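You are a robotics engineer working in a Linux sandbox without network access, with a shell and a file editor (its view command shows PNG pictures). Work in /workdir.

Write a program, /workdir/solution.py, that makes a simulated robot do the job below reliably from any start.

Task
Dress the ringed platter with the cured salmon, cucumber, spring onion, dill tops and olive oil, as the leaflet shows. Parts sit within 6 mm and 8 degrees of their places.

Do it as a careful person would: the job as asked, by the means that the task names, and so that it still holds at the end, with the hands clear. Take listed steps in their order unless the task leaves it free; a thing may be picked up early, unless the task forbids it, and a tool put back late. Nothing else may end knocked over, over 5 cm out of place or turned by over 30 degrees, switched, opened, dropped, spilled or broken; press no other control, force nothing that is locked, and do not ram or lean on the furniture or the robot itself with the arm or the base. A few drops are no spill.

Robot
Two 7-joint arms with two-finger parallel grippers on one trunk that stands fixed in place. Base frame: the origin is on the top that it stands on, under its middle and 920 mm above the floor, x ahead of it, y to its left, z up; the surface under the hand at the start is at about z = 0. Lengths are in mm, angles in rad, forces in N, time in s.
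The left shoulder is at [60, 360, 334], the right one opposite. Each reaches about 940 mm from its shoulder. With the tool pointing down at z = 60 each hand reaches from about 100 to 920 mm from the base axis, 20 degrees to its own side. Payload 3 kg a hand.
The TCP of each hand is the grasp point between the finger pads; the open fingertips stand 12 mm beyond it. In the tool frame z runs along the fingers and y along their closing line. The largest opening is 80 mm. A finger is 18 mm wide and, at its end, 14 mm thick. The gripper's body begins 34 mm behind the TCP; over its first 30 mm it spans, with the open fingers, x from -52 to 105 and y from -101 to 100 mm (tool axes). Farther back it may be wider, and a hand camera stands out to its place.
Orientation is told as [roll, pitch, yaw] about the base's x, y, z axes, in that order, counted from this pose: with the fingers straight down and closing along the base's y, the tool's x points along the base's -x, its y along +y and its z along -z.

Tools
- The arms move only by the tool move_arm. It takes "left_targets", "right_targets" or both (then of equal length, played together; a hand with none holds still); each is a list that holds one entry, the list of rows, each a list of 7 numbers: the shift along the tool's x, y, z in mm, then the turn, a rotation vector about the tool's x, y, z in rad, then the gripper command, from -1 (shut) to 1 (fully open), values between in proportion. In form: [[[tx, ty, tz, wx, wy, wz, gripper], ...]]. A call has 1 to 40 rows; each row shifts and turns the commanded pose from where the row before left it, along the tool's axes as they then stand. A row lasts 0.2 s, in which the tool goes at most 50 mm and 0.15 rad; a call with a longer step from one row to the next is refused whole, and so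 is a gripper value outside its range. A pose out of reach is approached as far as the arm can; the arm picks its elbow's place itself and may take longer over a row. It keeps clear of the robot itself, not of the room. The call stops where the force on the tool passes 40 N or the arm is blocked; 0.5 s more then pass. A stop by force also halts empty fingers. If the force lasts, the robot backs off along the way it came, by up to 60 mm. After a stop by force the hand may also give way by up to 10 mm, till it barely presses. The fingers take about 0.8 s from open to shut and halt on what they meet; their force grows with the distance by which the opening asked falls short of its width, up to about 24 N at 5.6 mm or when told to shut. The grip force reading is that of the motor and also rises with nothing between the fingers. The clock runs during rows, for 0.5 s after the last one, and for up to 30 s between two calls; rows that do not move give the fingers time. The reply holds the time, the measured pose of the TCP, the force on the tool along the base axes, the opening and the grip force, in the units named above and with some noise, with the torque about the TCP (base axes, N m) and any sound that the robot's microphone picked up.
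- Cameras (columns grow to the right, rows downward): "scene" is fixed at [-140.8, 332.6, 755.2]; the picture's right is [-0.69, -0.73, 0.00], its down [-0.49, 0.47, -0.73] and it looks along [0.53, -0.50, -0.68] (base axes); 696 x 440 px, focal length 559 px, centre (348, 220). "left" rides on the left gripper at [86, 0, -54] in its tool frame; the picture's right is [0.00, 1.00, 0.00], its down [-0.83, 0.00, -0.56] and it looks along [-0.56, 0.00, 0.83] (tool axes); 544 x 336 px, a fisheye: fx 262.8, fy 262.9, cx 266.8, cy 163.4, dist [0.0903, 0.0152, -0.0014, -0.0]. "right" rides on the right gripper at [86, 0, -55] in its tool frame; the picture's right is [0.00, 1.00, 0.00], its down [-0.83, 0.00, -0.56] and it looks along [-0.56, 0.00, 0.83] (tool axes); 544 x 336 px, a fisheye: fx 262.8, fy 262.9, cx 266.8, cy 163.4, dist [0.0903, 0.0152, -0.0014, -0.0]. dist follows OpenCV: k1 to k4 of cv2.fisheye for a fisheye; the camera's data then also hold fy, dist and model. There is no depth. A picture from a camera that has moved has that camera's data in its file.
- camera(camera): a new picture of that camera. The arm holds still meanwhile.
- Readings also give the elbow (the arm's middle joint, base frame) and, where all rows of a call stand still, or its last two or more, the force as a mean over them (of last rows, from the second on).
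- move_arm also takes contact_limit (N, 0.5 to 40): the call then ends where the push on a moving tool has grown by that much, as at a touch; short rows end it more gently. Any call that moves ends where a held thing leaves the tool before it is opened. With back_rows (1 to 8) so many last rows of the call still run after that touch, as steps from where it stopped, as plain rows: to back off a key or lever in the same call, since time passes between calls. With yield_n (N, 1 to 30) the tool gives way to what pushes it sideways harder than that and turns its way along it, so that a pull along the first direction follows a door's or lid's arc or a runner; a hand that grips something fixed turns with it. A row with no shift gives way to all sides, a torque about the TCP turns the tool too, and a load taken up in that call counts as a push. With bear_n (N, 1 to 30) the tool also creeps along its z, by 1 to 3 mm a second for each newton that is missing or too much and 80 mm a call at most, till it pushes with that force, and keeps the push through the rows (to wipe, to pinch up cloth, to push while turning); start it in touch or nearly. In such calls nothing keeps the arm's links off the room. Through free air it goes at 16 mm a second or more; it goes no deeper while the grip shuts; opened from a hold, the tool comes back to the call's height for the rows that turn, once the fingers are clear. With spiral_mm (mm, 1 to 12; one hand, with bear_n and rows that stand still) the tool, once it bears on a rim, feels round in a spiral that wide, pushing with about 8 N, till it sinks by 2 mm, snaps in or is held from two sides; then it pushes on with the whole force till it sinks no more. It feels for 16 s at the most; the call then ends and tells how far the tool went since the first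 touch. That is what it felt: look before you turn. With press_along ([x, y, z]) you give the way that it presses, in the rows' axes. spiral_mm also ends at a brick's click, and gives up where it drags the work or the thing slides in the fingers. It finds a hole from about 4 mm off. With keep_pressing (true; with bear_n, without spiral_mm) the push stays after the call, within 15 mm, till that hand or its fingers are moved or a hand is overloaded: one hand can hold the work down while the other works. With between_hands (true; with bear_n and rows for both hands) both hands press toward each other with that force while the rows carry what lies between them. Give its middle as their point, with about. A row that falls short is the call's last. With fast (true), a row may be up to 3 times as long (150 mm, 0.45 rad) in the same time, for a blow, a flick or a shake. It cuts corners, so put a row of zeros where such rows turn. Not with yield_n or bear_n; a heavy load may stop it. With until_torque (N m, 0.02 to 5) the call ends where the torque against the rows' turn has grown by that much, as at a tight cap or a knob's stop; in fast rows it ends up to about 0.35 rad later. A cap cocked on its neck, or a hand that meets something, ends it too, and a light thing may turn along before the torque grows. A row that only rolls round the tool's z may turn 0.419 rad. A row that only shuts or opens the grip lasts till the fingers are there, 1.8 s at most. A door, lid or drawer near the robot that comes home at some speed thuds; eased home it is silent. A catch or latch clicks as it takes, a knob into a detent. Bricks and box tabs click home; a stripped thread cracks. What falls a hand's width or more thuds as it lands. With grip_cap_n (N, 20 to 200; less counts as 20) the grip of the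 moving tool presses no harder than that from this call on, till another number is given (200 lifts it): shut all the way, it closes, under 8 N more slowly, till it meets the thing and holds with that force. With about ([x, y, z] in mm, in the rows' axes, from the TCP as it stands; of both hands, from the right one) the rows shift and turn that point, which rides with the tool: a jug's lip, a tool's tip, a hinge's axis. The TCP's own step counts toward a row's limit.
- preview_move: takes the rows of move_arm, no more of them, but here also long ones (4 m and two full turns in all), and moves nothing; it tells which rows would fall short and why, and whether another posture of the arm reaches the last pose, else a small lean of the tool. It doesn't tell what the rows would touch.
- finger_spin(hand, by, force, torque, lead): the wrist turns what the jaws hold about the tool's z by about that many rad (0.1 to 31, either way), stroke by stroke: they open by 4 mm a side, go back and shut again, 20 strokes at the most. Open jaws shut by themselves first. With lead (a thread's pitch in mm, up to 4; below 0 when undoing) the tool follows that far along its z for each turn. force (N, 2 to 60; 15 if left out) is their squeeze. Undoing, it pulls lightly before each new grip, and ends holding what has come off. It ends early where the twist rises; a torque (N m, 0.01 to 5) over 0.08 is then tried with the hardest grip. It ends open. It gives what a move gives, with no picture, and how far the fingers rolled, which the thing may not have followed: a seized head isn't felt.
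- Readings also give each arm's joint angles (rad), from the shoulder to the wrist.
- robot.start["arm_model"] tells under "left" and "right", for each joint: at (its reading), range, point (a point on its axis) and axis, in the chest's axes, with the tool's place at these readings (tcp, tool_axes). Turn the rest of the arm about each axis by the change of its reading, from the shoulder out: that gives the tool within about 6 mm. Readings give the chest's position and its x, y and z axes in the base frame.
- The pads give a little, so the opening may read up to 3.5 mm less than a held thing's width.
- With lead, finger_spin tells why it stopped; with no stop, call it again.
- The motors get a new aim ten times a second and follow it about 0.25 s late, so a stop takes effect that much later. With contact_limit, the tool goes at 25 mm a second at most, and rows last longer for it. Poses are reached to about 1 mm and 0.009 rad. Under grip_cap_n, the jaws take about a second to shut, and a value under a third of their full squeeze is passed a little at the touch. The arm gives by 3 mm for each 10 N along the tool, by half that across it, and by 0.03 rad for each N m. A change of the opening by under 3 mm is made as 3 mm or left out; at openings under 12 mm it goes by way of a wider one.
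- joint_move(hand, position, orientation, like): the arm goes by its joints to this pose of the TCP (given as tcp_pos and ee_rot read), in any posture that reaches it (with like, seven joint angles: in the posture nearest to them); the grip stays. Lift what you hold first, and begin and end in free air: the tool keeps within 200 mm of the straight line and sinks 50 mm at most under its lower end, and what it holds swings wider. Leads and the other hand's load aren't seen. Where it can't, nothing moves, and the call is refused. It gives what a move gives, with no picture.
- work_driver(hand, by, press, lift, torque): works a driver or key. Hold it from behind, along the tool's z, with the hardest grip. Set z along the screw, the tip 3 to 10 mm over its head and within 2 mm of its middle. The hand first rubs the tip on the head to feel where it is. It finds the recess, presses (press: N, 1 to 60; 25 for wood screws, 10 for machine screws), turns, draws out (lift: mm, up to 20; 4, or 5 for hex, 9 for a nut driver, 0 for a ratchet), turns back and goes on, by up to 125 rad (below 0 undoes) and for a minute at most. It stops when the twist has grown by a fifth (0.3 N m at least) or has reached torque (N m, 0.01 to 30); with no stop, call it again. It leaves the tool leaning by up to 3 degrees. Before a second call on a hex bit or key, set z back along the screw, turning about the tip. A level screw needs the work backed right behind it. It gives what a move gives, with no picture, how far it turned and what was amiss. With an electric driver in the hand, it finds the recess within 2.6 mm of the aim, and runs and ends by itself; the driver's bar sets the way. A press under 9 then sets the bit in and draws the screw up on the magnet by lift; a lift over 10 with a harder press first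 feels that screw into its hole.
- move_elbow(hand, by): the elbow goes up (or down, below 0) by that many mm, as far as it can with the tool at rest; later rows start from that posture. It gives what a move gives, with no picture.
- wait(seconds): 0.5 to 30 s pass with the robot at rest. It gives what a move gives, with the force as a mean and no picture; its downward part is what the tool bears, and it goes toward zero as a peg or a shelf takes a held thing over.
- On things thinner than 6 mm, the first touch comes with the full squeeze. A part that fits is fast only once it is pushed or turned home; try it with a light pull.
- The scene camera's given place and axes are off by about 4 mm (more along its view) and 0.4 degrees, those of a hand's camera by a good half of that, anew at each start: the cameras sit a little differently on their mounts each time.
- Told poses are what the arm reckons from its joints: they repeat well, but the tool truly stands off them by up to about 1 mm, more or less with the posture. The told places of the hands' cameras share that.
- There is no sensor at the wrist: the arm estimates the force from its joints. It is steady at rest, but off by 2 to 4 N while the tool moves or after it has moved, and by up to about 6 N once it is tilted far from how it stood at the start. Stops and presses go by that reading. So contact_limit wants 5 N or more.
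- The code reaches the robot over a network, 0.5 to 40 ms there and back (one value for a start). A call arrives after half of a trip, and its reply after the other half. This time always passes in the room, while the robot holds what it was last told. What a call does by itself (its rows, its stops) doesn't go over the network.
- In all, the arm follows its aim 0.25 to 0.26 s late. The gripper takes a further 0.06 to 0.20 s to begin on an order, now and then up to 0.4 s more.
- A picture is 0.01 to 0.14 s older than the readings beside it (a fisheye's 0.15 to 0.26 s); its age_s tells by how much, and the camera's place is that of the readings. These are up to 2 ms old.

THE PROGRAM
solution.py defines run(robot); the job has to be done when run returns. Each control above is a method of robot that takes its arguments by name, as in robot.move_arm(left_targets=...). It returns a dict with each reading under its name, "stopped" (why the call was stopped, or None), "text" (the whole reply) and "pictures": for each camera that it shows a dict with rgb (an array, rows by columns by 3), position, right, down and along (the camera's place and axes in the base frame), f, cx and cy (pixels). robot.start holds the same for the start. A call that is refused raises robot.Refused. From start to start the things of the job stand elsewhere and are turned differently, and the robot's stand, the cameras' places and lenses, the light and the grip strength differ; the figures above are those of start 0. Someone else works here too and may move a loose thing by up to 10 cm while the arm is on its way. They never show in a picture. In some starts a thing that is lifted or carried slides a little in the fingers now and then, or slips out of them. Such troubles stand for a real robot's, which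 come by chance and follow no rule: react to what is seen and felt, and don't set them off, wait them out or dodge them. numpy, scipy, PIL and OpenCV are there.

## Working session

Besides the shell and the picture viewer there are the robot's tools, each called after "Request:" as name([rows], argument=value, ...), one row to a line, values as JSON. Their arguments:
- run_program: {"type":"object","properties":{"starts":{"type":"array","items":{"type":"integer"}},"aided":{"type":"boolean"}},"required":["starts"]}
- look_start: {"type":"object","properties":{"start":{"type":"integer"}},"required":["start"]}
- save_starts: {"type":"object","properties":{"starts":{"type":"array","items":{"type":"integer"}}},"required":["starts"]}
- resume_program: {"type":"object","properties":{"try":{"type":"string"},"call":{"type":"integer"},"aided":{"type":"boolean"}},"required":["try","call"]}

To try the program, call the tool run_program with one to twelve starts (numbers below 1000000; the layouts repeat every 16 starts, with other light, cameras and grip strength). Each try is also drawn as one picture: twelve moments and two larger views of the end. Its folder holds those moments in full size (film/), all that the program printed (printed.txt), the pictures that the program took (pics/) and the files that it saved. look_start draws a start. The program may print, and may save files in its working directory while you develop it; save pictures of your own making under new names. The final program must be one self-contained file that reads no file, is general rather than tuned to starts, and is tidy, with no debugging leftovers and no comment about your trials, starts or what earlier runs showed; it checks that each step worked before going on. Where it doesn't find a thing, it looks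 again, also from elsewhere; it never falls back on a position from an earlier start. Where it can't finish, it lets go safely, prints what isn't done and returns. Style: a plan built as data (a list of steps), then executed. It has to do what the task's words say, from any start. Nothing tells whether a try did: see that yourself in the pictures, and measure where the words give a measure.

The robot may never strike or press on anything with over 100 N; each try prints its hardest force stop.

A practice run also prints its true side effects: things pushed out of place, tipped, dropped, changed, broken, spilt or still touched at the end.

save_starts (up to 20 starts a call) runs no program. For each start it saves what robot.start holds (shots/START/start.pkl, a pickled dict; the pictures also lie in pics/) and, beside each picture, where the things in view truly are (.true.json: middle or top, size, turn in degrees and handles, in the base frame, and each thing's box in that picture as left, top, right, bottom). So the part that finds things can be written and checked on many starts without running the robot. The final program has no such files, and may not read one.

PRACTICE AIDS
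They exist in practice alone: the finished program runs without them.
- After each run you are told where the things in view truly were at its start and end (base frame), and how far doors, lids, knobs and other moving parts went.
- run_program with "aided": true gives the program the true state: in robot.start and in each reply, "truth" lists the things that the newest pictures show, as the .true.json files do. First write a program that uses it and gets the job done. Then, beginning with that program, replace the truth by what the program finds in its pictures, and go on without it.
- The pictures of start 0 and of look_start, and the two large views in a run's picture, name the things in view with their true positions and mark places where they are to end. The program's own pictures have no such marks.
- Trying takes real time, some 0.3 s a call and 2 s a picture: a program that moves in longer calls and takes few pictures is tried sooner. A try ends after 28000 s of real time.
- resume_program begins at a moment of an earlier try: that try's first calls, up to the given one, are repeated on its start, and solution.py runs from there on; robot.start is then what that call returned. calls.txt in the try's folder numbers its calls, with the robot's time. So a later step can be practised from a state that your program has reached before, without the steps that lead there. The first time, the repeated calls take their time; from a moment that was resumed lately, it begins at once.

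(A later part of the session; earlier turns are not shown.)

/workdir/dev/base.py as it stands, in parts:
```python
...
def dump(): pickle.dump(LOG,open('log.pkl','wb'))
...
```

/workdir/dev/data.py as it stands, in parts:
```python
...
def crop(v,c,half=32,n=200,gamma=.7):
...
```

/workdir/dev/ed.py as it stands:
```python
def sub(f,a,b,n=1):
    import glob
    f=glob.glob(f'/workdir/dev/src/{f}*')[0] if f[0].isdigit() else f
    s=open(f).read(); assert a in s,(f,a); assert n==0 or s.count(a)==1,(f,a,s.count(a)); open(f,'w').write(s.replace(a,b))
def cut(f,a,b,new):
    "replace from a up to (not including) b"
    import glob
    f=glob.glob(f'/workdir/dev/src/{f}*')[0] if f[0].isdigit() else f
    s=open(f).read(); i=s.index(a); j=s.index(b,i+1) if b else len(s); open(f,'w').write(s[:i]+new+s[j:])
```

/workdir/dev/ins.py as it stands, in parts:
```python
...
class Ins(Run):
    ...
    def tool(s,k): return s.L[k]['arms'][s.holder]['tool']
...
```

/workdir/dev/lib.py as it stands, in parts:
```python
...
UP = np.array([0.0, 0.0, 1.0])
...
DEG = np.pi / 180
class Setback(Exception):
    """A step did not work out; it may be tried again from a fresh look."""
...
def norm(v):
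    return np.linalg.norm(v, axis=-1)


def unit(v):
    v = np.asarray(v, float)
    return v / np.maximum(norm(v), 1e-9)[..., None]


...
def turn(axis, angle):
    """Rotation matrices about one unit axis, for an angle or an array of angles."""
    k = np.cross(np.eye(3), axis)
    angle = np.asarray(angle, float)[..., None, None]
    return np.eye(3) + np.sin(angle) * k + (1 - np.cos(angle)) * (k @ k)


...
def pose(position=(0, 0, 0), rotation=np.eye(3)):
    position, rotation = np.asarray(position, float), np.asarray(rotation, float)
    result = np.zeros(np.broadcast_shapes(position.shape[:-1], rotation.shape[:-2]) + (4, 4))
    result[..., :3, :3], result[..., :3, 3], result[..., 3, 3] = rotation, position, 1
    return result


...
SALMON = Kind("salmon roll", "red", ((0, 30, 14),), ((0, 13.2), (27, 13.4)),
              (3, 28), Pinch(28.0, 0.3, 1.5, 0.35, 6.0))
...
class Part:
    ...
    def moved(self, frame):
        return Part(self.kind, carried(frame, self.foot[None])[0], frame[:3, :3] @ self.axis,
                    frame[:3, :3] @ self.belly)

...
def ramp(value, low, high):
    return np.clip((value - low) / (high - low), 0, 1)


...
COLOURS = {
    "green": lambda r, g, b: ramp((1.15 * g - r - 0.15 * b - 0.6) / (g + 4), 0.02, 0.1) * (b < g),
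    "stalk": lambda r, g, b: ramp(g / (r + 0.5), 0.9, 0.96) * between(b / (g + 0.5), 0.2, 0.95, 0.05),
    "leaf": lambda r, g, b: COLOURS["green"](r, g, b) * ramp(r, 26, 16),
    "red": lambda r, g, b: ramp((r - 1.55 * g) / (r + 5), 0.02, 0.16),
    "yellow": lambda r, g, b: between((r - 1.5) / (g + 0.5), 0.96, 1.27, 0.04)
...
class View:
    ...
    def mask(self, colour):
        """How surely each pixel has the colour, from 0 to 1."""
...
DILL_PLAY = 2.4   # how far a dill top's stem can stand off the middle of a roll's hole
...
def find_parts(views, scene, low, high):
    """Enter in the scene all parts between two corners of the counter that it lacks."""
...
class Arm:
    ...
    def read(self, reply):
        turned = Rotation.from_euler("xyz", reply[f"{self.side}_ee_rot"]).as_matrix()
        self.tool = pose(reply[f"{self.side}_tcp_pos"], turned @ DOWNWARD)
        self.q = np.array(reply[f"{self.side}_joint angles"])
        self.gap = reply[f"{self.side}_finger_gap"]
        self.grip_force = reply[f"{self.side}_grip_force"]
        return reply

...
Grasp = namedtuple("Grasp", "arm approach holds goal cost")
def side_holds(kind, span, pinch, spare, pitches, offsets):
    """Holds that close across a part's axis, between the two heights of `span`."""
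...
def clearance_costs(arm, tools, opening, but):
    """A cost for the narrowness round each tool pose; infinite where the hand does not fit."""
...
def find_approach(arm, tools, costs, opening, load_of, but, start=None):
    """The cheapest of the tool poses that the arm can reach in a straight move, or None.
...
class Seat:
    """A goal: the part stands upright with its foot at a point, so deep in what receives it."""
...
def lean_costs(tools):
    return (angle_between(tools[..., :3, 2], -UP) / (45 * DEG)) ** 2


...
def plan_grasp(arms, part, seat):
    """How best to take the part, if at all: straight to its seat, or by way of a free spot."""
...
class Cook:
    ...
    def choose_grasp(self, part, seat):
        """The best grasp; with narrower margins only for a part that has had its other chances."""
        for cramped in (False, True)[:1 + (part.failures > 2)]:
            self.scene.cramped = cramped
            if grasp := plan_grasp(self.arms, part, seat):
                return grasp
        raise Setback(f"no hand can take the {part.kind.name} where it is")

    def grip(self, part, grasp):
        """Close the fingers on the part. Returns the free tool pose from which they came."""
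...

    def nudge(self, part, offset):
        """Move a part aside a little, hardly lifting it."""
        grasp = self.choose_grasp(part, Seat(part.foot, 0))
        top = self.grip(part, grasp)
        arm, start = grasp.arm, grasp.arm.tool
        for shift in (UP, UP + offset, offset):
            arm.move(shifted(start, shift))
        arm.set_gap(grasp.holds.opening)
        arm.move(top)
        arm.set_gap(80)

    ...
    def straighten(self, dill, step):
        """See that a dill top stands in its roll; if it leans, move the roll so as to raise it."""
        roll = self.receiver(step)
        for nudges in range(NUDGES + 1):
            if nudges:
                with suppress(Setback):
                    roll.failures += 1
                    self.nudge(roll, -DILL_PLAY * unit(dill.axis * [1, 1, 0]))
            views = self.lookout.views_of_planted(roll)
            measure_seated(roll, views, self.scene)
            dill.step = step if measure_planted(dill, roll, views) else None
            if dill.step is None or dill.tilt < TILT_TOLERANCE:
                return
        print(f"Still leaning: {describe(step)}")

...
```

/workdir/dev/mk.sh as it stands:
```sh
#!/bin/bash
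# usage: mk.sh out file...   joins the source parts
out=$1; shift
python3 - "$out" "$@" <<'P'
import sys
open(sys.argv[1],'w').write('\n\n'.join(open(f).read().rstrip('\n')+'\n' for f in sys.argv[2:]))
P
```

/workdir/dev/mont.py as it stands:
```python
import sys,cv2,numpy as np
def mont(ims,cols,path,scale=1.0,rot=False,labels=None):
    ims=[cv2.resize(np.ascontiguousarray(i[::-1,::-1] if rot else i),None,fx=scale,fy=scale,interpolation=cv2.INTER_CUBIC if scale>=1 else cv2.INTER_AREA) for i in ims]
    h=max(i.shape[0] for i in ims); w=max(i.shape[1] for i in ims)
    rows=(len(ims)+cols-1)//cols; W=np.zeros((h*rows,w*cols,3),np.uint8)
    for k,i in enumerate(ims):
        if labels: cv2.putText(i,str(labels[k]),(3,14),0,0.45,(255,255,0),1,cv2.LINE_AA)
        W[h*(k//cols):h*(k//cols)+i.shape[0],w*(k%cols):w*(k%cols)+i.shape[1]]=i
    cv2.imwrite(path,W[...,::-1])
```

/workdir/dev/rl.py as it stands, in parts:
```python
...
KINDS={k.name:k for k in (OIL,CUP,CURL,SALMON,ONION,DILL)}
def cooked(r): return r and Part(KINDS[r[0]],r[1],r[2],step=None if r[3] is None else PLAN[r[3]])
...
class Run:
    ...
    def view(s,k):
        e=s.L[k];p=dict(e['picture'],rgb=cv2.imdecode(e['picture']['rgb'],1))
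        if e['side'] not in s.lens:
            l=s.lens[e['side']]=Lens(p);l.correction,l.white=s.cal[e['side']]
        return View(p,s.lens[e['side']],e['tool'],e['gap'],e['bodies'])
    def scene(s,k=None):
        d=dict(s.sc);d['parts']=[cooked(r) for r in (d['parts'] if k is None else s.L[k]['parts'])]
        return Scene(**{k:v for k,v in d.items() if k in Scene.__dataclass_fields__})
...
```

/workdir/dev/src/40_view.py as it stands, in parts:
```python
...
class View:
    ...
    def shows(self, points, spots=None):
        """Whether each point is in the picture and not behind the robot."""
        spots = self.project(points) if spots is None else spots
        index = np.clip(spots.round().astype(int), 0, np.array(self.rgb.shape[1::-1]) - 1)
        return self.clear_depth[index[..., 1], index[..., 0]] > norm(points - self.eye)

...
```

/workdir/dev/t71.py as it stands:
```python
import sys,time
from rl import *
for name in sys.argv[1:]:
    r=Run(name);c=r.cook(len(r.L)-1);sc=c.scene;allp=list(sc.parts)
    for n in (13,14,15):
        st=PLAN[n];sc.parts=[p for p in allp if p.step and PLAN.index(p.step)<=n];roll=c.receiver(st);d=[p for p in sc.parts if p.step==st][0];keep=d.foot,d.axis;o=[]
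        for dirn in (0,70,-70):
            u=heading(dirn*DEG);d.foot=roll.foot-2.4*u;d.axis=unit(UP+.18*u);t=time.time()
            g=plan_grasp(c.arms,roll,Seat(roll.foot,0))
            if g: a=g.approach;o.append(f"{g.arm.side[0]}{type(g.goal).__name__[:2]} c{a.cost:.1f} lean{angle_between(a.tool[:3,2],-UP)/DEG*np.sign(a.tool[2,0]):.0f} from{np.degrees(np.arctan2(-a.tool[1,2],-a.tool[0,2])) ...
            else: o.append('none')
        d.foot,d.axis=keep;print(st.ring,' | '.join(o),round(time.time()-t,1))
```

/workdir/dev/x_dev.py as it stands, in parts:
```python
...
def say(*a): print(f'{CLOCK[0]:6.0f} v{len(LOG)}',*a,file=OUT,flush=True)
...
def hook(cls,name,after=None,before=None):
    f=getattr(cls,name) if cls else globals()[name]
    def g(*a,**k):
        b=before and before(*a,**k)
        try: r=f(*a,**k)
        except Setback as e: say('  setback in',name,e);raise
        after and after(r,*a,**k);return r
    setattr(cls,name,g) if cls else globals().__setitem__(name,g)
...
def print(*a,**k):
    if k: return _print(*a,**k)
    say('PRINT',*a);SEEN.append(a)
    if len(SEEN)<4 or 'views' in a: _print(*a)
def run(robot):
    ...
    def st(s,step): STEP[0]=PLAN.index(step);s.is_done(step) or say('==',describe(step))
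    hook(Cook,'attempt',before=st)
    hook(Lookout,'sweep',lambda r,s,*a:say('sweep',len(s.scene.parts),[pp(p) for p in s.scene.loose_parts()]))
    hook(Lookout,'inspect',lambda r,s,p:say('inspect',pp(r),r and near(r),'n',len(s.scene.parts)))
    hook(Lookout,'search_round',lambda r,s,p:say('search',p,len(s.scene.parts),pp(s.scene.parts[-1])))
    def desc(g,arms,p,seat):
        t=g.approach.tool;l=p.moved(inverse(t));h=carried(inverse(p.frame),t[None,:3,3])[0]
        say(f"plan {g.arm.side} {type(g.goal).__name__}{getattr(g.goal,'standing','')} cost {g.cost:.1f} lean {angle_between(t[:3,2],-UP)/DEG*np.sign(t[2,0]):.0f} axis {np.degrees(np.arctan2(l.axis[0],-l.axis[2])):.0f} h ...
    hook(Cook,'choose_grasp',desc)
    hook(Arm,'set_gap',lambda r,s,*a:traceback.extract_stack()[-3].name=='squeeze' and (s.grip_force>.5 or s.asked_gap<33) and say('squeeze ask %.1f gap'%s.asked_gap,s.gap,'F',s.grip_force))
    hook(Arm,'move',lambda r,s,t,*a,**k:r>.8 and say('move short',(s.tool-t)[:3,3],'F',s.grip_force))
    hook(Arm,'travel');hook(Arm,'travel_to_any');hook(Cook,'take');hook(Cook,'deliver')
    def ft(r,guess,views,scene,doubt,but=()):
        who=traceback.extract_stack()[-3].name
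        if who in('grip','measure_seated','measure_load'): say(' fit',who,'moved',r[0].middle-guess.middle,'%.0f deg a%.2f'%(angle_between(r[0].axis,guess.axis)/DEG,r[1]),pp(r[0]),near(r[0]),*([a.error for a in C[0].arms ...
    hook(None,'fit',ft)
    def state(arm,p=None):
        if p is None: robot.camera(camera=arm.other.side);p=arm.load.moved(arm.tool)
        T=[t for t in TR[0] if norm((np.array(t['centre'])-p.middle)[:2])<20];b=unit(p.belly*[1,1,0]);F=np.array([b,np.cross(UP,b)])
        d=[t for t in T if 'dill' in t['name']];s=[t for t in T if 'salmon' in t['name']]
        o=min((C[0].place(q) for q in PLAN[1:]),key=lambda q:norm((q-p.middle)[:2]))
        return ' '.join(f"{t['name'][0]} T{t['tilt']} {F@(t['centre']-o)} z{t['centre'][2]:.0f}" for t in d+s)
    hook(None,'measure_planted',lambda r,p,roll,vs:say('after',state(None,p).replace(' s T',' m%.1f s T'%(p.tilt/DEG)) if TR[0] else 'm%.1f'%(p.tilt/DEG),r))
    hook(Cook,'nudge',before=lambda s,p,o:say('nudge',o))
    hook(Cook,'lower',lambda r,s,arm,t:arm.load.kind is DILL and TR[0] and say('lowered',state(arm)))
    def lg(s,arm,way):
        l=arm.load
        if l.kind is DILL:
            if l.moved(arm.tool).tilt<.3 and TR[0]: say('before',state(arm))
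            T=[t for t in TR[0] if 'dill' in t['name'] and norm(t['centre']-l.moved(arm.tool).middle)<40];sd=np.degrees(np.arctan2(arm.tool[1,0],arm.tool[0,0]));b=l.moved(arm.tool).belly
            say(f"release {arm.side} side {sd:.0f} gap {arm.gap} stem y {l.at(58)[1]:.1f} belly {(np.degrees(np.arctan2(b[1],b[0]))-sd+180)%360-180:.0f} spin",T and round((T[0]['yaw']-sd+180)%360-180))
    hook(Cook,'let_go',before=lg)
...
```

```bash
cd /workdir/dev; cat >> src/70_grasp.py <<'E'


def plan_nudge(arms, roll):
    """How to grip a seated salmon roll from the side, between its cup and its dill top."""
    holds = side_holds(SALMON, (17, 28), SALMON.pinch, 10.0, np.r_[-84:-35:6, 36:85:6],
                       range(-8, 9, 2))
    spins = pose(rotation=turn(UP, np.arange(0, 360, 15) * DEG))
    tools = (roll.frame @ spins @ holds.frames[:, None]).reshape(-1, 4, 4)
    for arm in arms:
        costs = (np.repeat(holds.costs, len(spins)) + 0.5 * lean_costs(tools)
                 + 2 * clearance_costs(arm, tools, holds.opening, [roll]))
        if approach := find_approach(arm, tools, costs, holds.opening, lambda tool: None, [roll]):
            return Grasp(arm, approach, holds, None, approach.cost)
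    raise Setback("no hand gets at the salmon roll")
E
cat > /tmp/e.py <<'E'
from ed import *
sub('85','''    def nudge(self, part, offset):
        """Move a part aside a little, hardly lifting it."""
        grasp = self.choose_grasp(part, Seat(part.foot, 0))
        top = self.grip(part, grasp)
''','''    def nudge(self, roll, offset):
        """Move a salmon roll aside in its cup, hardly lifting it."""
        grasp = plan_nudge(self.arms, roll)
        top = self.grip(roll, grasp)
''')
sub('85',"                    roll.failures += 1\n","")
sub('t71.py',"            g=plan_grasp(c.arms,roll,Seat(roll.foot,0))\n","            g=None\n            with suppress(Setback): g=plan_nudge(c.arms,roll)\n")
sub('t71.py',"{type(g.goal).__name__[:2]}"," z{a.tool[2,3]:.0f}")
sub('x_dev.py',"    hook(Cook,'choose_grasp',desc)","    hook(Cook,'choose_grasp',desc);hook(None,'plan_nudge',lambda g,arms,p:desc(g,arms,p,None))")
E
PYTHONPATH=. python3 /tmp/e.py; ./mk.sh lib.py src/*.py; OMP_NUM_THREADS=1 python3 t71.py 058_start164 058_start166 058_start170
```

```text
0 none | none | r z52 c6.2 lean60 from45 [2.5 4.3] 2.2
2 r z53 c5.3 lean60 from120 [ 1.9 15.3] | r z53 c6.2 lean66 from90 [2.6 8.1] | r z53 c5.1 lean54 from105 [ 1.4 15.3] 2.3
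4 r z53 c6.3 lean66 from-90 [ 2.4 12.3] | r z53 c5.5 lean60 from-90 [ 2.3 17.9] | r z53 c6.8 lean66 from-75 [3.  4.5] 2.3
0 none | none | r z52 c5.5 lean60 from45 [2.9 7.5] 2.0
2 r z53 c4.4 lean66 from105 [ 3.9 14.2] | r z53 c5.1 lean66 from75 [3.9 8.6] | r z53 c4.0 lean54 from90 [ 2.7 15.3] 2.3
4 r z53 c5.2 lean66 from-105 [ 3.4 13.4] | r z53 c4.7 lean60 from-90 [ 2.7 15.7] | r z53 c5.8 lean66 from-90 [3.1 8.7] 2.3
0 r z50 c7.5 lean60 from45 [1.1 4.7] | r z50 c7.5 lean60 from45 [1.1 4.7] | r z50 c7.5 lean60 from45 [1.1 4.7] 2.6
2 r z52 c5.0 lean60 from120 [ 2.2 15.8] | r z52 c6.0 lean66 from90 [2.9 8.4] | r z52 c4.8 lean54 from105 [ 1.7 15.6] 2.1
4 r z53 c4.4 lean60 from-120 [ 3.7 15.7] | r z53 c4.4 lean60 from-90 [ 3.9 17.2] | r z53 c5.9 lean66 from-75 [4.6 5.4] 2.3
```

```bash
cd /workdir/dev; cat > /tmp/e.py <<'E'
from ed import *
sub('85','''    def nudge(self, roll, offset):
        """Move a salmon roll aside in its cup, hardly lifting it."""
''','''    def nudge(self, roll, dill):
        """Move a roll aside in its cup, hardly lifting it, so that it pushes its dill top up."""
        offset = -DILL_PLAY * unit(dill.axis * [1, 1, 0])
        dill.foot, dill.axis = roll.foot, UP  # the fingers may well brush its leaves that way
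''')
sub('85',"self.nudge(roll, -DILL_PLAY * unit(dill.axis * [1, 1, 0]))","self.nudge(roll, dill)")
sub('85','"""See that a dill top stands in its roll; if it leans, move the roll so as to raise it."""','"""Count the step as done if the dill top stands in its roll, and raise it if it leans."""')
sub('70',"np.r_[-84:-35:6, 36:85:6]","np.r_[-81:-56:6, 57:82:6]")
sub('x_dev.py',"say('nudge',o)","say('nudge',o.axis*10)")
sub('t71.py',"(0,70,-70)","(0,)");sub('t71.py',"d.foot=roll.foot-2.4*u;d.axis=unit(UP+.18*u)","d.foot=roll.foot;d.axis=UP")
E
PYTHONPATH=. python3 /tmp/e.py; ./mk.sh lib.py src/*.py; OMP_NUM_THREADS=1 python3 t71.py 058_start16{3,4,5,6,8,9} 058_start17{1,2,3,4} | paste - - -; grep -n "measure_seated\|is_gone\|def look\|views_of" sim.py
```

```text
0 none 2.4	2 r z53 c4.5 lean63 from90 [ 3.3 13.7] 1.2	4 r z52 c5.1 lean63 from-90 [ 3.6 13.8] 1.3
0 r z52 c5.9 lean63 from45 [2.9 5.2] 1.1	2 r z53 c5.3 lean63 from90 [ 2.3 13.3] 1.1	4 r z53 c5.8 lean63 from-90 [ 2.6 13.4] 1.2
0 r z52 c5.4 lean63 from45 [3.4 5.7] 1.1	2 r z54 c3.9 lean57 from90 [ 4.1 10.6] 1.1	4 r z53 c5.4 lean63 from-90 [ 3.2 13.5] 1.1
0 r z52 c5.2 lean63 from45 [3.2 8.6] 1.0	2 r z53 c4.2 lean63 from90 [ 3.6 14. ] 1.1	4 r z53 c4.9 lean63 from-90 [ 3.  13.8] 1.2
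0 r z52 c5.1 lean63 from-45 [3.5 7.9] 1.1	2 r z52 c4.3 lean63 from90 [ 3.5 13.6] 1.2	4 r z52 c5.2 lean63 from-90 [ 3.3 13.6] 1.2
0 r z52 c5.1 lean57 from30 [ 2.5 10.9] 1.1	2 r z52 c4.2 lean63 from90 [ 3.6 13.2] 1.2	4 r z53 c5.3 lean63 from-90 [ 3.2 13.4] 1.2
0 r z52 c5.2 lean63 from-45 [3.7 5.5] 1.1	2 r z52 c5.0 lean63 from90 [ 2.6 13.6] 1.1	4 r z54 c4.6 lean63 from-90 [ 4.9 13.7] 1.1
0 r z53 c5.1 lean63 from-45 [4.7 4.8] 1.2	2 r z53 c4.5 lean63 from90 [ 3.2 13.5] 1.2	4 r z53 c5.1 lean63 from-90 [ 3.5 13.7] 1.2
0 r z52 c6.0 lean57 from45 [2.4 4.7] 1.1	2 r z53 c5.0 lean63 from90 [ 2.6 13.4] 1.1	4 r z54 c4.7 lean63 from-90 [ 4.4 13.8] 1.2
0 r z52 c4.8 lean57 from30 [ 2.9 10.4] 1.1	2 r z52 c5.0 lean63 from90 [ 2.6 13.4] 1.2	4 r z53 c4.7 lean63 from-90 [ 4.2 13.8] 1.2
30:    def inspect(s,p): s.views_of(p.middle,175,32*DEG,[()]*3);p.inspected=True;return p
35:    lib.fit=lambda g,*a,**k:(g,1);lib.is_gone=lambda *a:False;lib.register=lambda *a:np.zeros(3)
37:    Cook.verify=verify;lib.measure_seated=lambda *a:True
```

```bash
cd /workdir/dev; cat > /tmp/e.py <<'E'
from ed import *
sub('70',"np.r_[-81:-56:6, 57:82:6]","np.r_[-72:-51:4, 52:73:4]")
sub('70',"    spins = pose(rotation=turn(UP, np.arange(0, 360, 15) * DEG))\n","    spins = pose(rotation=turn(UP, np.arange(0, 360, 6) * DEG))\n")
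sub('t71.py',"(13,14,15)","(13,)")
E
PYTHONPATH=. python3 /tmp/e.py; ./mk.sh lib.py src/*.py; OMP_NUM_THREADS=1 python3 t71.py 058_start16{3,4,5} 058_start17{2,3} 059_start179 | paste - - -; for s in 175 179 180 181 187; do echo $s; grep -E "search|no hand|inspect None" ../runs/059_start$s/dev.txt | grep -v PRINT | sed -E 's/ +/ /g' | cut -c1-90 | head -5; done
```

```text
0 r z52 c6.4 lean52 from30 [1.2 5.9] 3.9	0 r z52 c5.6 lean56 from36 [ 2.2 10. ] 3.7	0 r z52 c5.2 lean56 from36 [ 2.7 10.6] 4.1
0 r z53 c4.1 lean59 from36 [ 4.5 11.6] 3.9	0 r z52 c5.8 lean52 from30 [2. 6.] 3.8	0 r z53 c4.7 lean56 from36 [ 3.3 10.2] 3.9
175
 1246 v201 search [ 413.4 -115.8 109.4] 15 rush [ 383.8 -176.4 42.5] t1
 1731 v266 search [ 499.6 -120.3 185.5] 15 top [570.1 -93.7 27.9] t128
 1758 v272 setback in choose_grasp no hand can take the dill top where it is
 1788 v278 setback in choose_grasp no hand can take the dill top where it is
 2054 v307 search [ 488.1 -111.4 178.8] 15 top [451.4 -59. 15.1] t91
179
 1686 v262 search [ 496.1 -125.3 185.8] 15 top [312.6 -69.1 54. ] t1
 1752 v278 setback in choose_grasp no hand can take the dill top where it is
 1787 v284 setback in choose_grasp no hand can take the dill top where it is
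 1818 v290 setback in choose_grasp no hand can take the dill top where it is
 1858 v296 setback in choose_grasp no hand can take the dill top where it is
180
 1447 v213 search [443.4 192.1 64.2] 16 top [436.4 191.6 9.8] t77
 1896 v266 search [240.1 66. 73.5] 15 top [314.8 -62.7 52.3] t3
 2269 v313 search [ 499.5 -120.7 185.9] 15 top [314.8 -62.7 52.3] t3
 2511 v368 inspect None None n 15
181
 1667 v260 search [ 315.1 -180.8 109.7] 15 top [316.4 -65.4 52. ] t2
187
 1752 v252 search [ 500.6 -159.9 195.8] 16 top [572.8 -14.4 9.4] t78
 2338 v323 inspect None None n 16
 2647 v357 search [ 313.6 -283.3 106.8] 15 top [ 315.9 -160.9 54. ] t1
 2771 v386 inspect None None n 16
```

```bash
cd /workdir/dev; cat > t77.py <<'E'
import sys
from rl import *
D=[]
for d in sorted(glob.glob('/workdir/runs/05[3-9]_start*/')):
    name=d.split('/')[-2]
    if 'search' not in open(d+'dev.txt').read(): continue
    try: r=Run(name)
    except Exception: continue
    for k in [k for k,e in enumerate(r.L[:-4]) if 'search_round' in e['tag'] and 'search_round' not in r.L[k-1]['tag']]:
        sc=r.scene(k);T={tuple(t['centre']):t for i in range(4) for t in r.L[k+i]['truth']}
        miss=[t for c,t in T.items() if 'platter' not in t['name'] and not any(p.kind.name[-4:]==t['name'][-4:] and norm(p.middle-c)<14 for p in sc.parts)]
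        j=max(i for i in range(k) if any(a['load'] for a in r.L[i]['arms'].values()));a=[a for a in r.L[j]['arms'].values() if a['load']][0]
        D.append(dict(name=name[:3]+'_'+name[-3:],k=k,sc=sc,vs=[r.view(k+i) for i in range(4)],miss=miss,at=cooked(a['load']).moved(a['tool']).middle))
        print(len(D)-1,D[-1]['name'],k,a['load'][0][-4:],D[-1]['at'].round(),[(t['name'][-4:],t['centre'],t['tilt'],round(norm(t['centre'][:2]-sc.platter[:2,3]))) for t in miss])
pickle.dump(D,open('/tmp/lost.pkl','wb'))
E
OMP_NUM_THREADS=1 python3 t77.py | sed 's/\.0//g'
```

```text
0 053_131 102 roll [ 414. -124.   88.] [('roll', [481, -317, 15], 0, 235)]
1 053_131 239  top [ 412. -116.  113.] [('roll', [481, -317, 15], 0, 235), (' top', [378, -143, 36], 99, 37)]
2 053_132 170  top [519. -59.  64.] [(' top', [520, -61, 6], 78, 180)]
3 053_132 274  top [632. 134.  64.] [(' top', [632, 136, 6], 78, 381)]
4 053_132 292  top [ 318. -177.  110.] [(' top', [240, 63, 14], 78, 214)]
5 053_134 181  top [ 419. -317.  109.] [(' top', [413, -582, 6], 78, 270)]
6 053_135 113 roll [ 424. -298.   68.] [('roll', [429, -298, 14], 90, 195)]
7 053_135 188  top [432. 158.  85.] [(' top', [433, 159, 6], 78, 291)]
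8 053_135 303  top [313. -57. 111.] [(' top', [295, -68, 40], 104, 75)]
9 053_135 316  top [272. -63. 113.] [(' top', [298, -72, 20], 78, 70)]
10 053_136 117 roll [ 453. -427.   80.] [('roll', [452, -427, 15], 0, 276)]
11 053_136 147 roll [ 505. -453.   80.] [('roll', [506, -451, 15], 0, 321)]
12 053_136 160 roll [ 504. -452.   79.] [('roll', [506, -450, 15], 0, 320)]
13 053_136 301  top [513. -96.  64.] [(' top', [512, -96, 6], 78, 178)]
14 053_136 314  top [512. -96.  64.] [(' top', [511, -95, 6], 78, 178)]
15 053_137 213  top [ 416. -198.  107.] [(' top', [373, -208, 40], 96, 26)]
16 053_137 237  top [ 420. -217.  109.] [(' top', [373, -208, 40], 96, 26), (' top', [242, 20, 14], 78, 263)]
17 053_137 251  top [ 420. -217.  109.] [(' top', [598, 102, 6], 78, 407), (' top', [373, -208, 40], 96, 26), (' top', [242, 20, 14], 78, 263)]
18 053_137 275  top [ 419. -217.  110.] [(' top', [373, -208, 40], 96, 26), (' top', [242, 20, 14], 78, 263)]
19 053_137 289  top [ 420. -217.  109.] [(' top', [598, 101, 6], 78, 406), (' top', [373, -208, 40], 96, 26), (' top', [242, 20, 14], 78, 263)]
20 053_137 324  top [ 418. -208.  111.] [(' top', [370, -207, 38], 91, 24), (' top', [368, -200, 35], 114, 27)]
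21 053_138 147 roll [318. -61.  88.] [('roll', [320, -63, 39], 29, 64)]
22 053_t98 192  top [503. -17.  65.] [(' top', [504, -19, 6], 78, 162)]
23 053_t98 210  top [420. -70. 110.] [(' top', [461, -339, 6], 78, 291)]
24 053_t98 341  top [ 318. -129.  109.] [(' top', [458, -341, 6], 78, 292)]Traceback (most recent call last):
  File "/workdir/dev/t77.py", line 6, in <module>
    if 'search' not in open(d+'dev.txt').read(): continue
                       ~~~~^^^^^^^^^^^^^
FileNotFoundError: [Errno 2] No such file or directory: '/workdir/runs/054_start136/dev.txt'
```

```bash
cd /workdir/dev; sed -i "s|glob.glob('/workdir/runs/05\[3-9\]_start\*/')|[f[:-7] for f in glob.glob('/workdir/runs/05[3-9]_start*/dev.txt')]|" t77.py; sed -i "s|^        print(len(D)-1|        if len(D)>25: print(len(D)-1|" t77.py; OMP_NUM_THREADS=1 python3 t77.py | sed 's/\.0//g; s/[ ]\+/ /g; s/[(),.]//g'
```

```text
25 055_145 177 top [ 419 -120 118] [' top' [375 -115 40] 96 26]
26 055_148 133 roll [ 265 -380 78] ['roll' [188 -403 15] 0 326]
27 057_152 121 roll [ 191 -462 73] ['roll' [191 -461 19] 21 331]
28 057_154 113 curl [347 131 79] ['curl' [347 129 14] 0 249]
29 057_157 31 dish [ 389 -295 78] []
30 057_167 31 dish [ 415 -360 82] [' cup' [212 159 21] 0 311]
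31 058_172 132 roll [ 181 -233 80] ['roll' [171 -268 15] 0 232]
32 058_174 51 cup [175 -4 74] [' cup' [173 -4 20] 20 242]
33 058_183 205 top [379 -65 132] [' top' [347 -60 32] 107 60]
34 059_175 197 top [ 413 -116 109] [' top' [411 -166 40] 147 77]
35 059_175 262 top [ 500 -120 186] [' top' [569 -98 28] 129 220 ' top' [411 -166 40] 147 77]
36 059_175 303 top [ 488 -111 179] [' top' [453 -56 16] 90 121 ' top' [411 -166 40] 147 77]
37 059_176 246 top [ 316 -159 109] [' top' [237 -129 9] 78 145]
38 059_179 258 top [ 496 -125 186] [' top' [327 -216 17] 77 92]
39 059_180 209 top [443 192 64] [' top' [435 192 6] 78 324]
40 059_180 262 top [240 66 73] [' top' [630 150 6] 78 389]
41 059_180 309 top [ 499 -121 186] [' top' [308 -185 48] 31 77]
42 059_181 256 top [ 315 -181 110] [' top' [328 -124 41] 93 22]
43 059_185 213 top [ 420 -229 108] [' top' [530 -217 19] 103 180]
44 059_185 260 top [ 423 -220 109] [' top' [482 -115 26] 122 168]
45 059_186 194 top [ 415 -120 109] [' top' [526 -135 19] 103 177]
46 059_186 230 top [ 421 -120 106] [' top' [404 -39 35] 116 97]
47 059_186 246 top [ 500 -120 186] [' top' [497 -157 19] 103 152 ' top' [404 -39 35] 116 97]
48 059_187 248 top [ 501 -160 196] [' top' [574 -11 10] 79 306]
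49 059_187 353 top [ 314 -283 107] [' top' [353 -267 51] 172 47]
```

```bash
cd /workdir/dev; cat > lost.py <<'E'
from rl import *
import copy,sys,time
def load():
    D=pickle.load(open('/tmp/lost.pkl','rb'))
    for d in D:
        for p in d['sc'].parts: p.kind=KINDS[p.kind.name]
        M=[t for t in d['miss'] if 'dill' in t['name']]
        d['t']=M and min(M,key=lambda t:norm(t['centre'][:2]-d['at'][:2]))
    return D
E
cat > t78.py <<'E'
from lost import *
D=load();ims=[];labs=[]
for n in (1,8,9,15,25,33,34,38,41,42,46,49):
    d=D[n];sc=d['sc'];k=len(sc.parts);c=np.array(d['t']['centre']);t=time.time()
    find_parts(d['vs'],sc,d['at'][:2]-150,d['at'][:2]+150)
    print(n,d['t']['tilt'],[(p.kind.name[-4:],(p.middle-c).round(),round(p.tilt/DEG)) for p in sc.parts[k:]],[int(v.shows(c[None])[0]) for v in d['vs']])
    for v in d['vs'][::2]: ims.append(crop(v,c,58,260)[0]);labs.append(str(n))
mont(ims,6,'../v/a.png',labels=labs)
E
OMP_NUM_THREADS=1 python3 t78.py; grep -n -A22 "def unexplained" src/40_view.py
```

```text
1 99 [] [1, 1, 1, 1]
8 104 [(' top', array([-2., -1.,  2.]), 105)] [1, 1, 1, 1]
9 78 [] [1, 1, 1, 1]
15 96 [] [1, 1, 1, 1]
25 96 [] [1, 1, 1, 1]
33 107 [(' top', array([-3., -2.,  2.]), 102)] [1, 1, 1, 1]
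34 147 [] [1, 1, 0, 1]
38 77 [] [1, 1, 1, 1]
41 31 [] [1, 1, 0, 0]
42 93 [] [1, 1, 1, 0]
46 116 [] [1, 1, 1, 1]
49 172 [] [1, 0, 1, 1]
104:    def unexplained(self, scene, but=()):
105-        """An image that is 0 where the leaflet or a known part shows, and 1 elsewhere."""
106-        image = np.ones(self.rgb.shape[:2], np.uint8)
107-        cv2.fillPoly(image, [self.project(scene.leaflet_outline()).astype(np.int32)], 0)
108-        for part in set(scene.parts) - set(but):
109-            for low, high, radius in part.kind.bulk:
110-                points = np.vstack([circle(radius + 3, h, 16) for h in (low - 2, high + 3)])
111-                spots = self.project(carried(part.frame, points))
112-                if angle_between(part.middle - self.eye, self.told[:3, 2]) < 1.3:
113-                    cv2.fillConvexPoly(image, cv2.convexHull(spots.round().astype(np.int32)), 0)
114-        return image
115-
116-    def pixel_size(self, point):
117-        return norm(point - self.eye) / self.lens.focal[0]
118-
119-    def mask(self, colour):
120-        """How surely each pixel has the colour, from 0 to 1."""
121-        if colour not in self.masks:
122-            smooth = cv2.GaussianBlur(self.rgb.astype(np.float32), (0, 0), 0.8)
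123-            r, g, b = np.moveaxis(smooth * (100 / self.lens.white), -1, 0)
124-            self.masks[colour] = COLOURS[colour](r, g, b).astype(np.float32)
125-        return self.masks[colour]
126-
```

View /workdir/v/a.png

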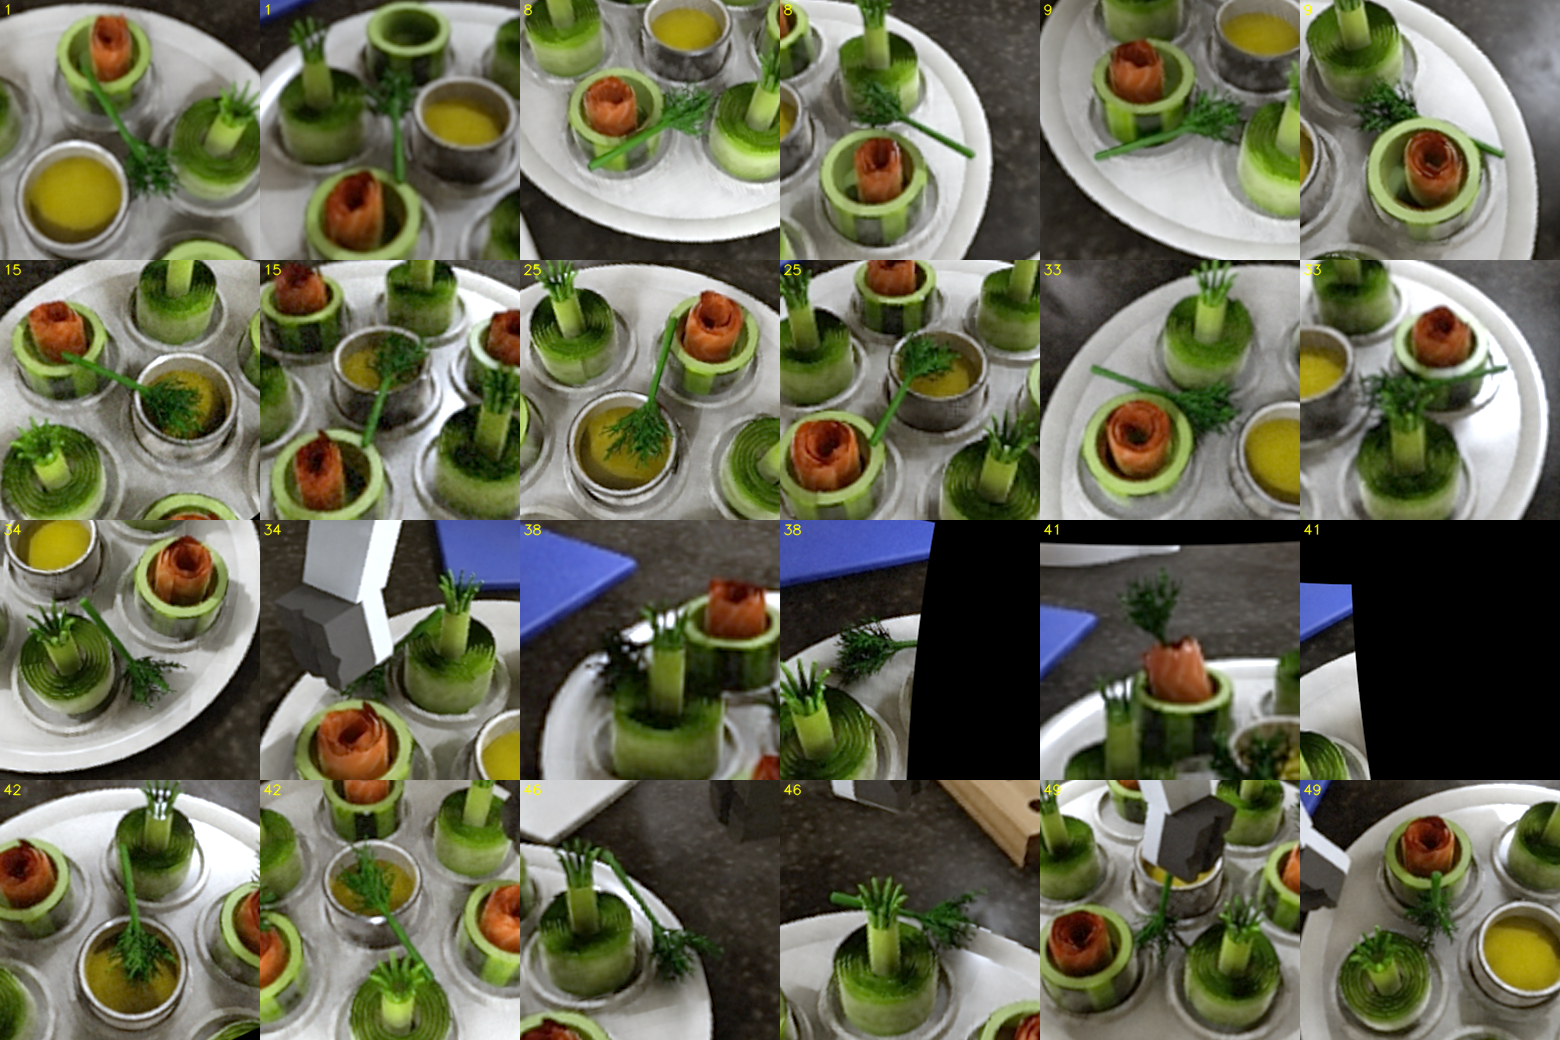

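```bash
cd /workdir/dev; cat > t79.py <<'E'
from lost import *
D=load();ims=[];labs=[]
COLOURS['x']=lambda r,g,b: ramp((g-1.6*r+0.45*b)/(g+3),0.12,0.26)*(b<0.9*g)
for n in (1,8,9,15,25,33,34,42,46,49):
    d=D[n];c=np.array(d['t']['centre']);v=d['vs'][0]
    ims.append(crop(v,c,58,260)[0])
    for v in d['vs'][:2]:
        m=v.mask('x');g=v.mask('green');v.rgb=(np.dstack([m,np.maximum(m,.4*g),m])*255).astype(np.uint8);ims.append(crop(v,c,58,260)[0])
mont(ims,6,'../v/a.png')
E
OMP_NUM_THREADS=1 python3 t79.py
```

```text
(no output)
```

View /workdir/v/a.png

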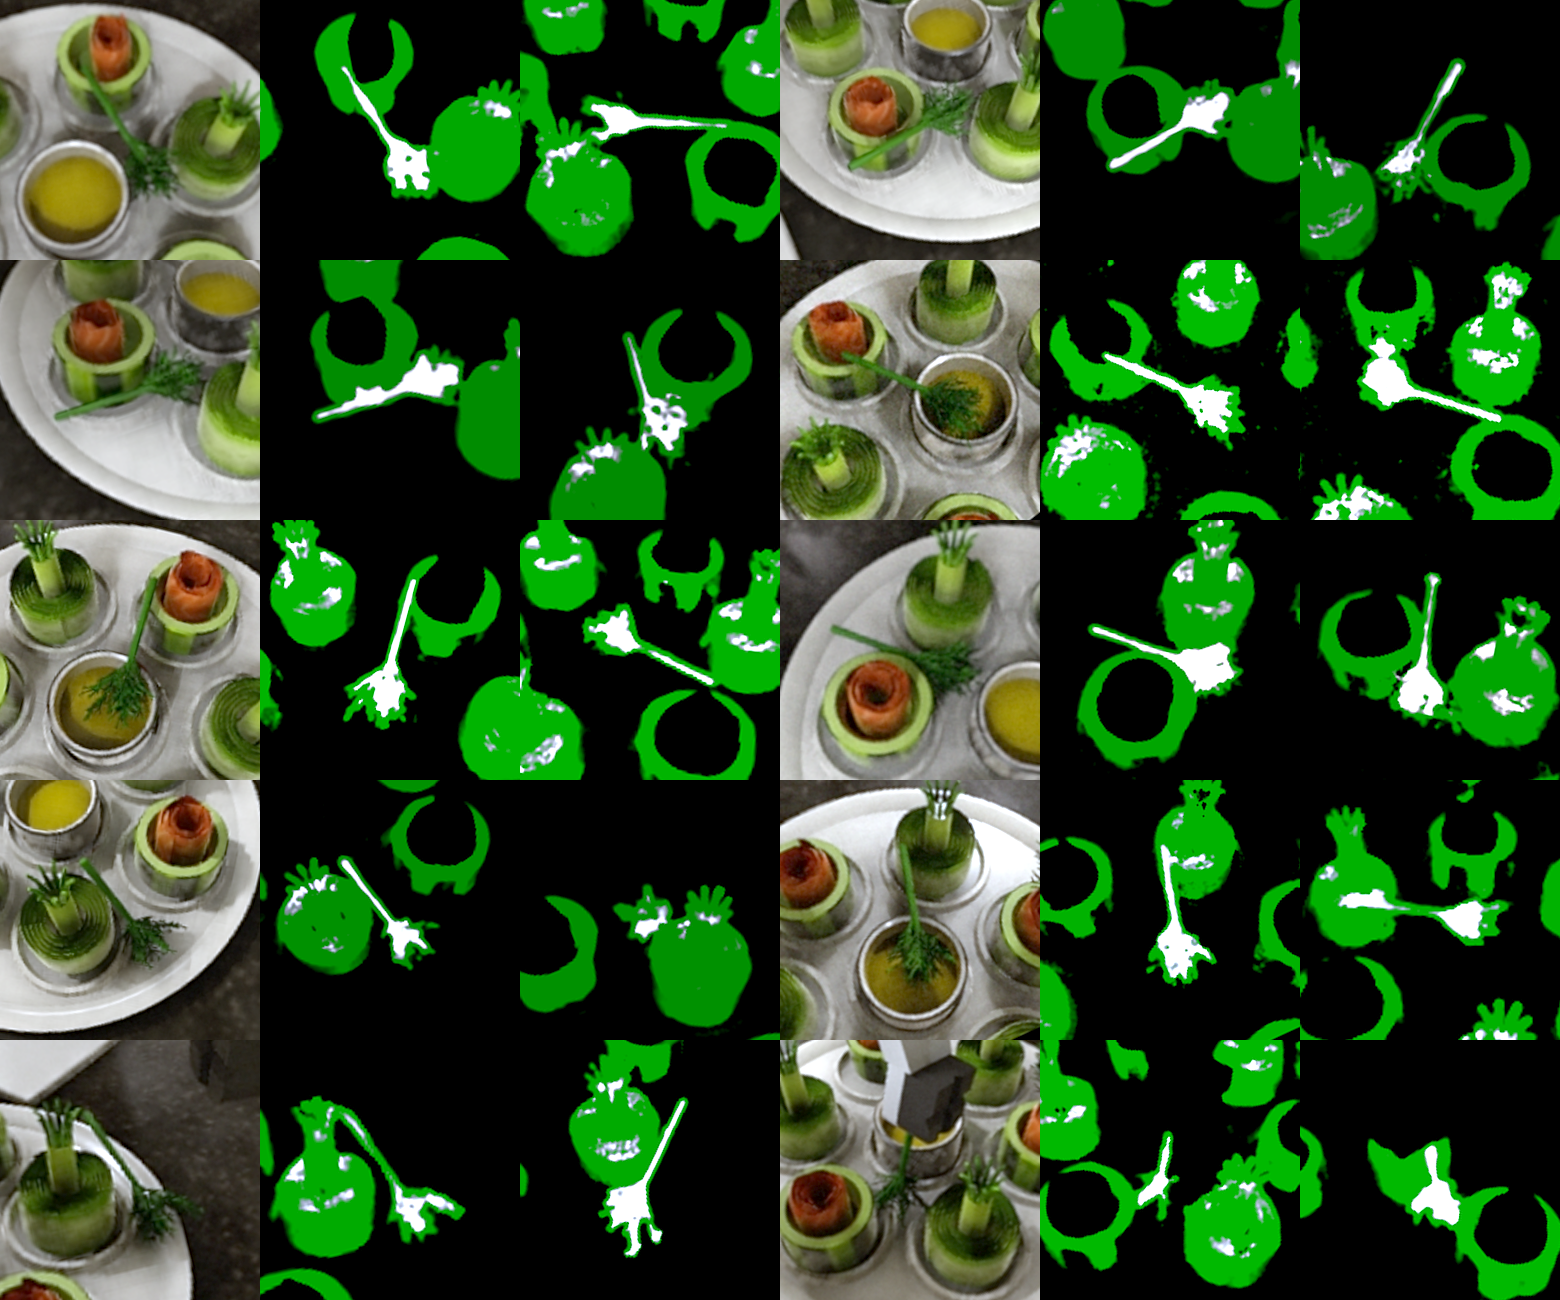

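```bash
cd /workdir/dev; ls; wc -l src/*.py; cat mk.sh; cat ed.py
```

```text
base.py
c.sh
cam.py
d.sh
data.py
ed.py
fake.py
ins.py
k.sh
kin0.py
kin1.py
lib.py
lost.py
mk.sh
mont.py
old_trace.py
rl.py
s.py
s41.py
s42.py
s43.py
s44.py
s5.py
show.py
sim.py
src
t1.py
t10.py
t11.py
t12.py
t13.py
t14.py
t15.py
t16.py
t17.py
t18.py
t19.py
t2.py
t20.py
t21.py
t22.py
t23.py
t24.py
t25.py
t26.py
t27.py
t28.py
t29.py
t3.py
t30.py
t31.py
t32.py
t33.py
t34.py
t35.py
t36.py
t37.py
t38.py
t39.py
t4.py
t40.py
t41.py
t42.py
t43.py
t44.py
t45.py
t46.py
t47.py
t48.py
t5.py
t50.py
t51.py
t52.py
t53.py
t54.py
t55.py
t56.py
t57.py
t58.py
t59.py
t6.py
t60.py
t61.py
t62.py
t63.py
t64.py
t65.py
t66.py
t67.py
t68.py
t69.py
t7.py
t70.py
t71.py
t72.py
t73.py
t74.py
t75.py
t76.py
t77.py
t78.py
t79.py
t8.py
t9.py
topmap.py
ver.py
x.sh
x_back.py
x_cal.py
x_cal2.py
x_collect.py
x_dev.py
x_dill.py
x_exp.py
    24 src/00_head.py
   103 src/10_geom.py
   150 src/20_chain.py
   213 src/30_scene.py
   140 src/40_view.py
   171 src/50_counter.py
   153 src/52_fit.py
   266 src/54_detect.py
   375 src/60_arm.py
   284 src/70_grasp.py
   201 src/80_lookout.py
   423 src/85_cook.py
  2503 total
#!/bin/bash
# usage: mk.sh out file...   joins the source parts
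out=$1; shift
python3 - "$out" "$@" <<'P'
import sys
open(sys.argv[1],'w').write('\n\n'.join(open(f).read().rstrip('\n')+'\n' for f in sys.argv[2:]))
P
def sub(f,a,b,n=1):
    import glob
    f=glob.glob(f'/workdir/dev/src/{f}*')[0] if f[0].isdigit() else f
    s=open(f).read(); assert a in s,(f,a); assert n==0 or s.count(a)==1,(f,a,s.count(a)); open(f,'w').write(s.replace(a,b))
def cut(f,a,b,new):
    "replace from a up to (not including) b"
    import glob
    f=glob.glob(f'/workdir/dev/src/{f}*')[0] if f[0].isdigit() else f
    s=open(f).read(); i=s.index(a); j=s.index(b,i+1) if b else len(s); open(f,'w').write(s[:i]+new+s[j:])
```

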